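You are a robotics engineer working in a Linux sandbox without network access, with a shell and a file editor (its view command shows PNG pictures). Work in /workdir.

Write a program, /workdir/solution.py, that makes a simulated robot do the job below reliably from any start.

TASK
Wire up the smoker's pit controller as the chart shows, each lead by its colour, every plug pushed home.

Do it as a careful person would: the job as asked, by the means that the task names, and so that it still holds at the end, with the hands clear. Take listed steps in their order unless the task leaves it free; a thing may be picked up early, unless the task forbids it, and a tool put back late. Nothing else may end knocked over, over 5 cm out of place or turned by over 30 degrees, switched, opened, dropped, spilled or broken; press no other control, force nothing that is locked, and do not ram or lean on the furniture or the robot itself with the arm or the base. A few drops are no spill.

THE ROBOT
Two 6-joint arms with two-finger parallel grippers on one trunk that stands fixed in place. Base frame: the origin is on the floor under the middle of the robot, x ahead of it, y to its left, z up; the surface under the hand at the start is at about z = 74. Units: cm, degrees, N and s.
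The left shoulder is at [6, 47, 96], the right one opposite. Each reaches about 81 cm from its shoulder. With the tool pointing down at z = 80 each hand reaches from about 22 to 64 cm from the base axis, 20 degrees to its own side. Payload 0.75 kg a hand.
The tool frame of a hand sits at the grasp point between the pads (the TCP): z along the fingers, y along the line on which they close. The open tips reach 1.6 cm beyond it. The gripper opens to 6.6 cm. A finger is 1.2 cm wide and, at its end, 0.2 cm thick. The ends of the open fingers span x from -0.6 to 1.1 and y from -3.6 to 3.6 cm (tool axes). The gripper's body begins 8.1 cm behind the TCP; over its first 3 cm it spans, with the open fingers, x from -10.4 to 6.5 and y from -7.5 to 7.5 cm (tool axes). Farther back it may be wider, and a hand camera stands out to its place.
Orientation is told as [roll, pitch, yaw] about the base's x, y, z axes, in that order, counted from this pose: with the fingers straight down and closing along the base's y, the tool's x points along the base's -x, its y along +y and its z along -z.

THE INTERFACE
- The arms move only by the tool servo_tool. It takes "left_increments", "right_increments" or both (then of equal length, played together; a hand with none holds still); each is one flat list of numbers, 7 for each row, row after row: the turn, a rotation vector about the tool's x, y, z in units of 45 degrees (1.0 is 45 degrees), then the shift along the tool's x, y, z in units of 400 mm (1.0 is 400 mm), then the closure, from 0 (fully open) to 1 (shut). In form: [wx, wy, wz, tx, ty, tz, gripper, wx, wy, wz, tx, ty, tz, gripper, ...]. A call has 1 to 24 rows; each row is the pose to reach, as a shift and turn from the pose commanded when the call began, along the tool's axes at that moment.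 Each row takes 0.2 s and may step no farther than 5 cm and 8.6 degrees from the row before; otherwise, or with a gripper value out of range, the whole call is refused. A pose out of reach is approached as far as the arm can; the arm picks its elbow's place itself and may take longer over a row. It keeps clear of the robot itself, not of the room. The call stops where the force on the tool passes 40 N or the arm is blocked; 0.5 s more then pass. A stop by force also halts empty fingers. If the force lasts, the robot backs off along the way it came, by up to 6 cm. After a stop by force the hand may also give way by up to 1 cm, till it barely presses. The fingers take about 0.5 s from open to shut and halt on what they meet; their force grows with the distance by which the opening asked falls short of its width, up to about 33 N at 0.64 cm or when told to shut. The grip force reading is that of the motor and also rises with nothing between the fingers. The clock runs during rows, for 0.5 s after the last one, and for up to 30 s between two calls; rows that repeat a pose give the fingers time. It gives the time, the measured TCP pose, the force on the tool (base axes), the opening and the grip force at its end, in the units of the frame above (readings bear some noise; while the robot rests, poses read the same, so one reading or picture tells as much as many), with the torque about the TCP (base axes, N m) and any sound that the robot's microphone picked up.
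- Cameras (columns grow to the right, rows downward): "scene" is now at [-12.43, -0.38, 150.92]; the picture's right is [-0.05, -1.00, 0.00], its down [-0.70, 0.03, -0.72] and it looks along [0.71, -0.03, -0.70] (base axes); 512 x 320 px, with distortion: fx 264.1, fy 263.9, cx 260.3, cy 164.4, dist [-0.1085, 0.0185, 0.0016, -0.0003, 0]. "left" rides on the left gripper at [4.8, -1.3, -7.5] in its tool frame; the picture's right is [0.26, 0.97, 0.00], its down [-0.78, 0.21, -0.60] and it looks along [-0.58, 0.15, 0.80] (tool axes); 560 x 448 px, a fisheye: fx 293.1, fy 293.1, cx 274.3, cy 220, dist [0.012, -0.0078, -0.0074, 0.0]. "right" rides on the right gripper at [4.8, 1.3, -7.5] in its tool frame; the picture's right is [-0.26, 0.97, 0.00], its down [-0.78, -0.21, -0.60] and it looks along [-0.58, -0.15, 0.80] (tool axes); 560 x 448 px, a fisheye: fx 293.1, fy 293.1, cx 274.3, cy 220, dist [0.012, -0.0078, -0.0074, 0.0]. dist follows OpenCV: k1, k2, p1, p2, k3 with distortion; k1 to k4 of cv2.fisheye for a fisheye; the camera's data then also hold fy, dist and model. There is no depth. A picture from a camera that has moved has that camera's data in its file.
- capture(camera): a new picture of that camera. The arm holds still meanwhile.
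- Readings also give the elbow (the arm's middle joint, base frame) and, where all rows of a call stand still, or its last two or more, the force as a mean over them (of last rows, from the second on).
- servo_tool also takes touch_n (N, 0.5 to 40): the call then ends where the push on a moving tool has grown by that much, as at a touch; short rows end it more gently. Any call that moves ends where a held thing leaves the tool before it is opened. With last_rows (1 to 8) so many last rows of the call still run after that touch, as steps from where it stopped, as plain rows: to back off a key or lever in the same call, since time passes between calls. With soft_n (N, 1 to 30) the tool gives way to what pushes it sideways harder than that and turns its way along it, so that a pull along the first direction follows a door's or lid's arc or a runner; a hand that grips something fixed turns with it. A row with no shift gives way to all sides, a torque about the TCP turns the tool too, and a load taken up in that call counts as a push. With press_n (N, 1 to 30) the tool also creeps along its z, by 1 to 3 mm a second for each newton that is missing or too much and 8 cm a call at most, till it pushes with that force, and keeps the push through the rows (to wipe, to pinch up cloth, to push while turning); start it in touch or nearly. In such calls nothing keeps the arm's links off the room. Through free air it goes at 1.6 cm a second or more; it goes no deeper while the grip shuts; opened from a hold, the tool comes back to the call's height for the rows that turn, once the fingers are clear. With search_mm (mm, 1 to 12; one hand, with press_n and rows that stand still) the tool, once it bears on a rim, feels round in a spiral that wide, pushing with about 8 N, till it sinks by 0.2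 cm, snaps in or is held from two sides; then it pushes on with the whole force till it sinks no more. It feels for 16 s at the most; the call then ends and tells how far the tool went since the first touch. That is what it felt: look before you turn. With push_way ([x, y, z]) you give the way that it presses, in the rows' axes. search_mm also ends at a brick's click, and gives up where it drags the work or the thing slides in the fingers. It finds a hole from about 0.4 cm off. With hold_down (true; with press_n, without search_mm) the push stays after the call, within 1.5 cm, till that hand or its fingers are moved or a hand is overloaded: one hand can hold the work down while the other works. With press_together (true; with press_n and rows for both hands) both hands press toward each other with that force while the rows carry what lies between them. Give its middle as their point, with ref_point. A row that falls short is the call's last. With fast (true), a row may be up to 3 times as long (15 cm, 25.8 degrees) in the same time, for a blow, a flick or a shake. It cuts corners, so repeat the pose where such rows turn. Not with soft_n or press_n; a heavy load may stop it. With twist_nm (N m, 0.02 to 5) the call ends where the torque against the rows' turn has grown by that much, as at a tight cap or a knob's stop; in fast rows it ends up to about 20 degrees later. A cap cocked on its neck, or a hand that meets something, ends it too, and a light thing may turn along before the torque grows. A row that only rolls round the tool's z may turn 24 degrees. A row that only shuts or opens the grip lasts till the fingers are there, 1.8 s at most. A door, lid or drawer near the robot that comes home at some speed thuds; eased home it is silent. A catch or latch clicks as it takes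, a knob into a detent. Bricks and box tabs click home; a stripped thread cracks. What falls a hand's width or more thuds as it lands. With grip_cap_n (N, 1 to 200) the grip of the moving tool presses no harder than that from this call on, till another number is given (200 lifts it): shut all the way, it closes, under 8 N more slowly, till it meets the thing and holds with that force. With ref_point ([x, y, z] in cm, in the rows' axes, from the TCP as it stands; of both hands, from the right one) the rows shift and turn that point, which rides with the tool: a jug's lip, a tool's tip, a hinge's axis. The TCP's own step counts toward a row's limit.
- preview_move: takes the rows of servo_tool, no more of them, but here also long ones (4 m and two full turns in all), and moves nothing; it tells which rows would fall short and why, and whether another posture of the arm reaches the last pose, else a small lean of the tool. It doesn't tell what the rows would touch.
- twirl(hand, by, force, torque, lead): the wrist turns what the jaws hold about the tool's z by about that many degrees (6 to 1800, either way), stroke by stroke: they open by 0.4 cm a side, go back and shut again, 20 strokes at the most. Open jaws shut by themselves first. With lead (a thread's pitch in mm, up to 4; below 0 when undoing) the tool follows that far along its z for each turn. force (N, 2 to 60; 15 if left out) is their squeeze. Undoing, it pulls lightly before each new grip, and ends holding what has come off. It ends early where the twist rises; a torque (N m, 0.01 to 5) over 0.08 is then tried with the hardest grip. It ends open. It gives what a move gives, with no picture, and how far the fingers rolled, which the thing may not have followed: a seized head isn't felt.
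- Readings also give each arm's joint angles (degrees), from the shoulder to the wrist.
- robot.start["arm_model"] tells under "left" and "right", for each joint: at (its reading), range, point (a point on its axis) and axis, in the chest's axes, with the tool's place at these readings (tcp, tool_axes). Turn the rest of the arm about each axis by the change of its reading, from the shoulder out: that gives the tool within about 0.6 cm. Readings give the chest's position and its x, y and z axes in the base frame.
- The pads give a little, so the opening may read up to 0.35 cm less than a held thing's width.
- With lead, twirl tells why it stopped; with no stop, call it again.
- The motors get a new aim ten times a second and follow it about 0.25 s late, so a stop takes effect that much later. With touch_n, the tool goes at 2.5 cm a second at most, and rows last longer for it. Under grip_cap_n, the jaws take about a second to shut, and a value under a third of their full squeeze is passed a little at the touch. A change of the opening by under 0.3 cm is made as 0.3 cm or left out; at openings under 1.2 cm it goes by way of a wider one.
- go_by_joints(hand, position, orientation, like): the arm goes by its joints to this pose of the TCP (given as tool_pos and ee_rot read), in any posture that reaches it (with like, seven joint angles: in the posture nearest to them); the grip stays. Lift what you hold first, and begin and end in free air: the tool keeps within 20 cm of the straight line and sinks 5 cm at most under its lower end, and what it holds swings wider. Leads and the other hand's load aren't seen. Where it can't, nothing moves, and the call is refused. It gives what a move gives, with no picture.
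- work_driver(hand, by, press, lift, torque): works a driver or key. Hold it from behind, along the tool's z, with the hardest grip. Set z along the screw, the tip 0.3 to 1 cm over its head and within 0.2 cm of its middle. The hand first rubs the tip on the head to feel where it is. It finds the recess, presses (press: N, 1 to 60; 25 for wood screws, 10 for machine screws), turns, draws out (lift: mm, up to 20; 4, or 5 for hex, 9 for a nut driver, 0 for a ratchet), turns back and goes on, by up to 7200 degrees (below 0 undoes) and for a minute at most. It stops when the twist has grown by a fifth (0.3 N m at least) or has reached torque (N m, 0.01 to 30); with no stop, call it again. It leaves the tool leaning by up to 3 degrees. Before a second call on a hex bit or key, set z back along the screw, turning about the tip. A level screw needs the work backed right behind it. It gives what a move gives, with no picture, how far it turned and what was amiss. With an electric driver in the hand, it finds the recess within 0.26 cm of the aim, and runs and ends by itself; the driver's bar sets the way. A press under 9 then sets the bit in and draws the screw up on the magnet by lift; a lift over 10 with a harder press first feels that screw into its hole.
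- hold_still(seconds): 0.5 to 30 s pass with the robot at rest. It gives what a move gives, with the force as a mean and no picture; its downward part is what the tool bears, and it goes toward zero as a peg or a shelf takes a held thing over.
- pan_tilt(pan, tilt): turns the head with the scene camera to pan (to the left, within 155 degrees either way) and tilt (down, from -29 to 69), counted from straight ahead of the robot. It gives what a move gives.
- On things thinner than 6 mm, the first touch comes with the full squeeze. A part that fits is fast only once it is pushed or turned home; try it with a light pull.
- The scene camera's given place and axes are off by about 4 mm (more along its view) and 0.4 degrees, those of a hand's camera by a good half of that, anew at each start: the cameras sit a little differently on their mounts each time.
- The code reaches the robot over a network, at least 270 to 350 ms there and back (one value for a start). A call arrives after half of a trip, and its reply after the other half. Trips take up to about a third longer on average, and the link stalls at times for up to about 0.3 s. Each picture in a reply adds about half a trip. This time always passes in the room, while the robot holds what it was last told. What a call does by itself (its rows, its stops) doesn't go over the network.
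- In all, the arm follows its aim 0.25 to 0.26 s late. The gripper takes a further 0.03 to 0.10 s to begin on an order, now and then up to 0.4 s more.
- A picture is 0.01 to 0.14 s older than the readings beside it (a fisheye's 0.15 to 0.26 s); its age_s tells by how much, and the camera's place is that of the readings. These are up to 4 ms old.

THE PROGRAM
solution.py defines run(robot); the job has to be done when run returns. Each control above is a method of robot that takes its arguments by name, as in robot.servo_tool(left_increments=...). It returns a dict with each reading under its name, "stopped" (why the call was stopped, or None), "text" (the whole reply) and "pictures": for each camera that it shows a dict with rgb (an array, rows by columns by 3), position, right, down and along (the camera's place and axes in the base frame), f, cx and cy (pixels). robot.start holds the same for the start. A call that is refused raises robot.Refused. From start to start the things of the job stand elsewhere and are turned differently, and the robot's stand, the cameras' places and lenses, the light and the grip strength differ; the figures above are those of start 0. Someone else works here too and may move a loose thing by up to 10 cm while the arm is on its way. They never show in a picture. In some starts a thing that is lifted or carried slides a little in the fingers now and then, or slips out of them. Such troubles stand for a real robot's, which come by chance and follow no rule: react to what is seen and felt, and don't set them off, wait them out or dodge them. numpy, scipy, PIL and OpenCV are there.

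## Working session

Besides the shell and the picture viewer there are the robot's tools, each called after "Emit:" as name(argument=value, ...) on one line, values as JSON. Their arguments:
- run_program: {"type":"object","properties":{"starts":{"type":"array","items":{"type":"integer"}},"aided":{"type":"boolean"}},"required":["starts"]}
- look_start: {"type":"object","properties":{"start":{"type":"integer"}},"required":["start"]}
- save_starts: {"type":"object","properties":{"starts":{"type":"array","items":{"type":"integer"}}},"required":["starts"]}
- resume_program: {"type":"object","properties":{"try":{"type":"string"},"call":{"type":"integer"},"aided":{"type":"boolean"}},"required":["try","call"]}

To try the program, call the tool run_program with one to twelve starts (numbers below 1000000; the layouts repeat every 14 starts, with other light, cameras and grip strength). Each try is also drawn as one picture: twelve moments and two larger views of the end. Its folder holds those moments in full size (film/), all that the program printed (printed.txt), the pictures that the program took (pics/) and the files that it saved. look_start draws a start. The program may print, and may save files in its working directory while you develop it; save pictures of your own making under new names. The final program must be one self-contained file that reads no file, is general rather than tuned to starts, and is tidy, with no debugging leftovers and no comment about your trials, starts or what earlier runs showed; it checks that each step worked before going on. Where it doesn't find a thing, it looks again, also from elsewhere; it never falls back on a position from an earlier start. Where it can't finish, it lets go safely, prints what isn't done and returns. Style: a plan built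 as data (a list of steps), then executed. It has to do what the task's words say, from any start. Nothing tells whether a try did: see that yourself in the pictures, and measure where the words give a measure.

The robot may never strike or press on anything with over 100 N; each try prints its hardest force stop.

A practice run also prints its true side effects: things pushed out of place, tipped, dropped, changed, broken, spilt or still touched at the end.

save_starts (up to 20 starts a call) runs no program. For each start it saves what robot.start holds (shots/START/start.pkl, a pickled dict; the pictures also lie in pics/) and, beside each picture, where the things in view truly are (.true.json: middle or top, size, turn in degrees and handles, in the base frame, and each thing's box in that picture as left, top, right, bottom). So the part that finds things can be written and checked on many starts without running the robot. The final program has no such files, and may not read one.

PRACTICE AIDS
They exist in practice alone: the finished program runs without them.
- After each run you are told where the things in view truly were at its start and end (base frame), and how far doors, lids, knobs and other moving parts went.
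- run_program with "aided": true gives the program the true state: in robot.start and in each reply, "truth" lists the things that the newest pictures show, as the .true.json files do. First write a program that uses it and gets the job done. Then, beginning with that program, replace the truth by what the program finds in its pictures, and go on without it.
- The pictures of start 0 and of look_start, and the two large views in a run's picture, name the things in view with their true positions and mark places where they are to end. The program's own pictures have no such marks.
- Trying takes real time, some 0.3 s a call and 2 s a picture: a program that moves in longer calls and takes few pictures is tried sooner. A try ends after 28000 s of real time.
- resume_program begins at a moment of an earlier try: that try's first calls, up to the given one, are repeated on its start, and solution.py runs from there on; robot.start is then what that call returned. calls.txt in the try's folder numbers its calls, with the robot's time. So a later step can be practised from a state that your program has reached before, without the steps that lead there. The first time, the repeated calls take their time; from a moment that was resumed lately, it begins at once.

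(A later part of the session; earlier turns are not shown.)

View /workdir/v/m.png

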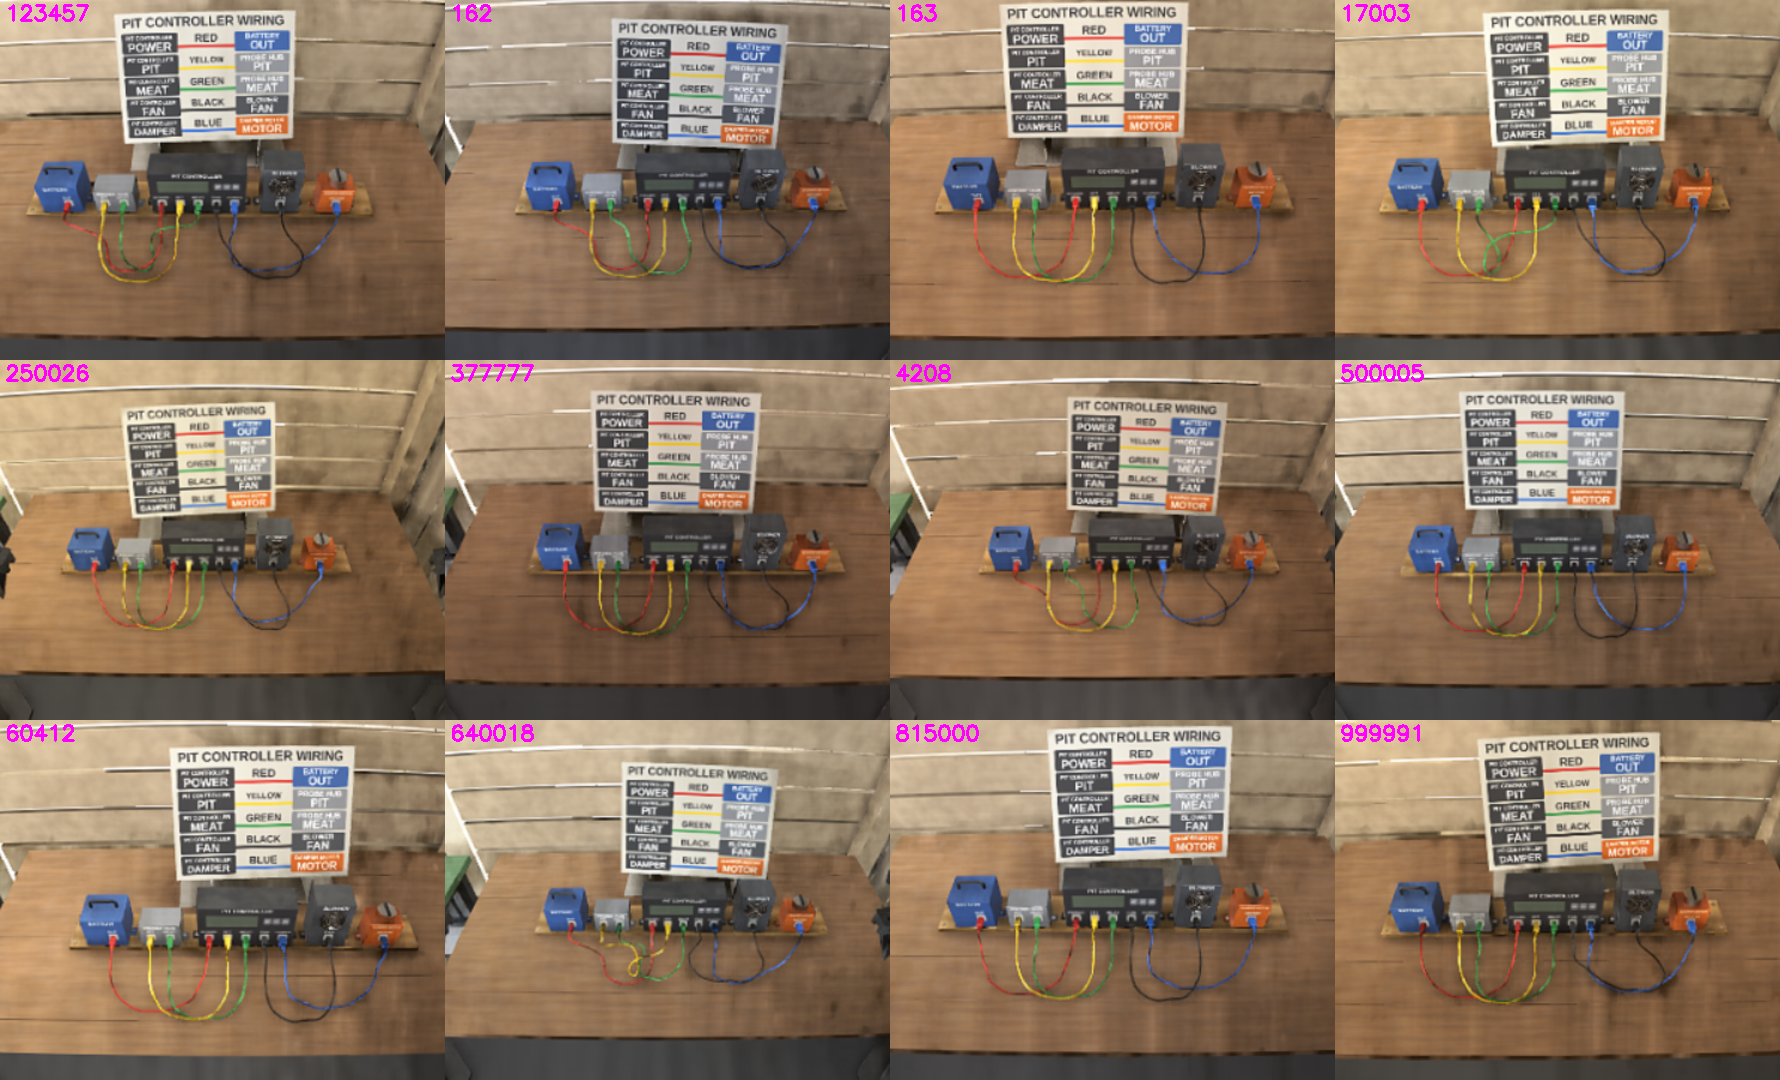

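View /workdir/v/m2.png

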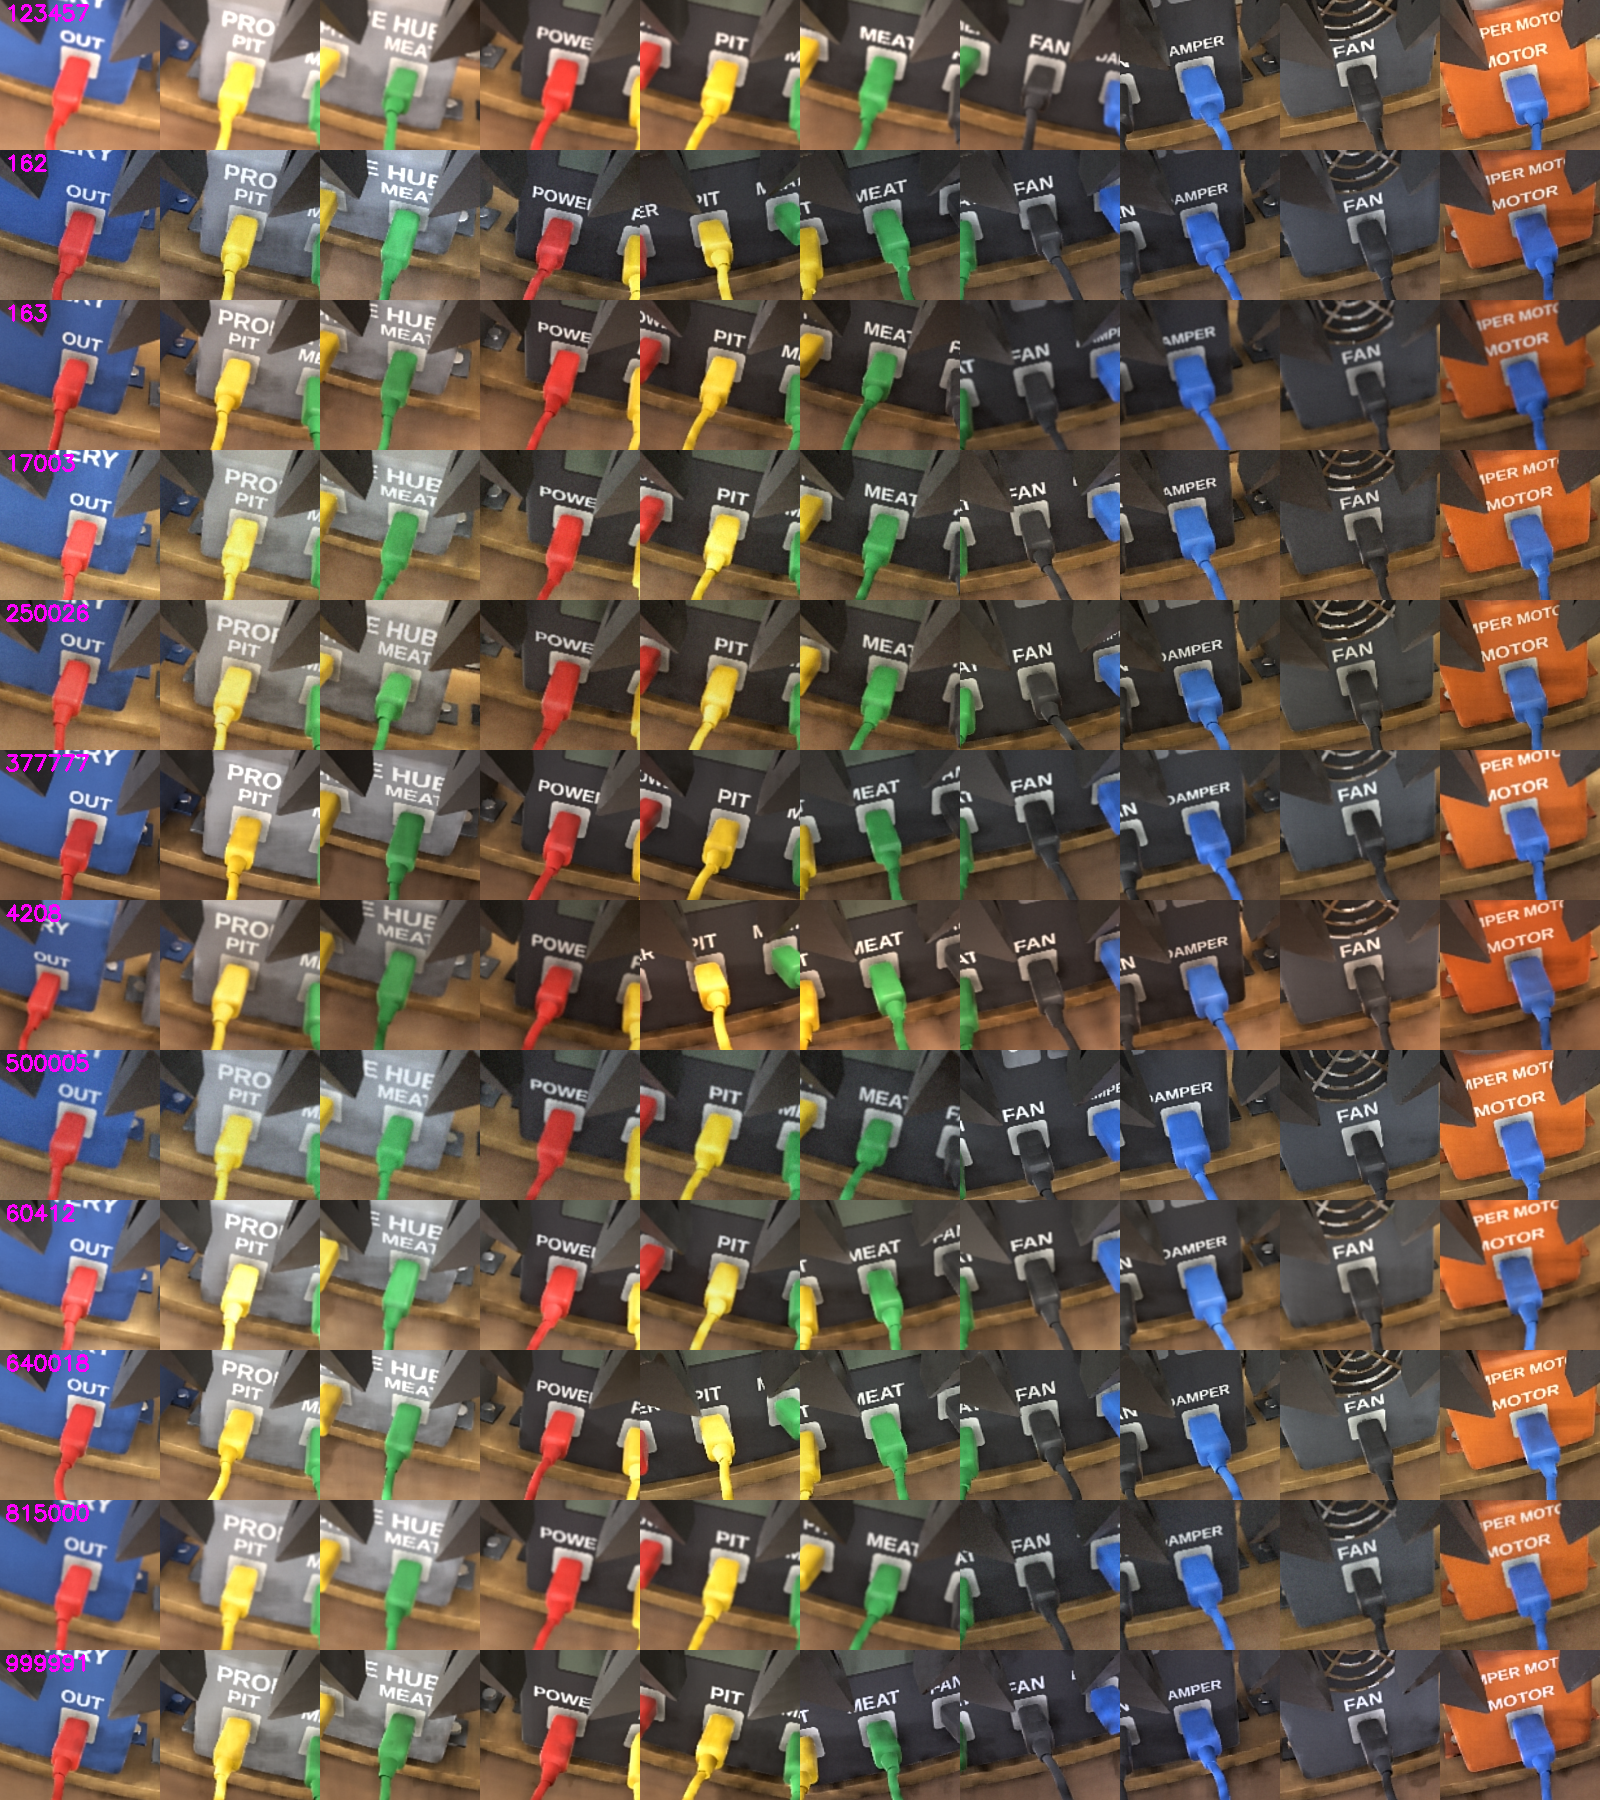

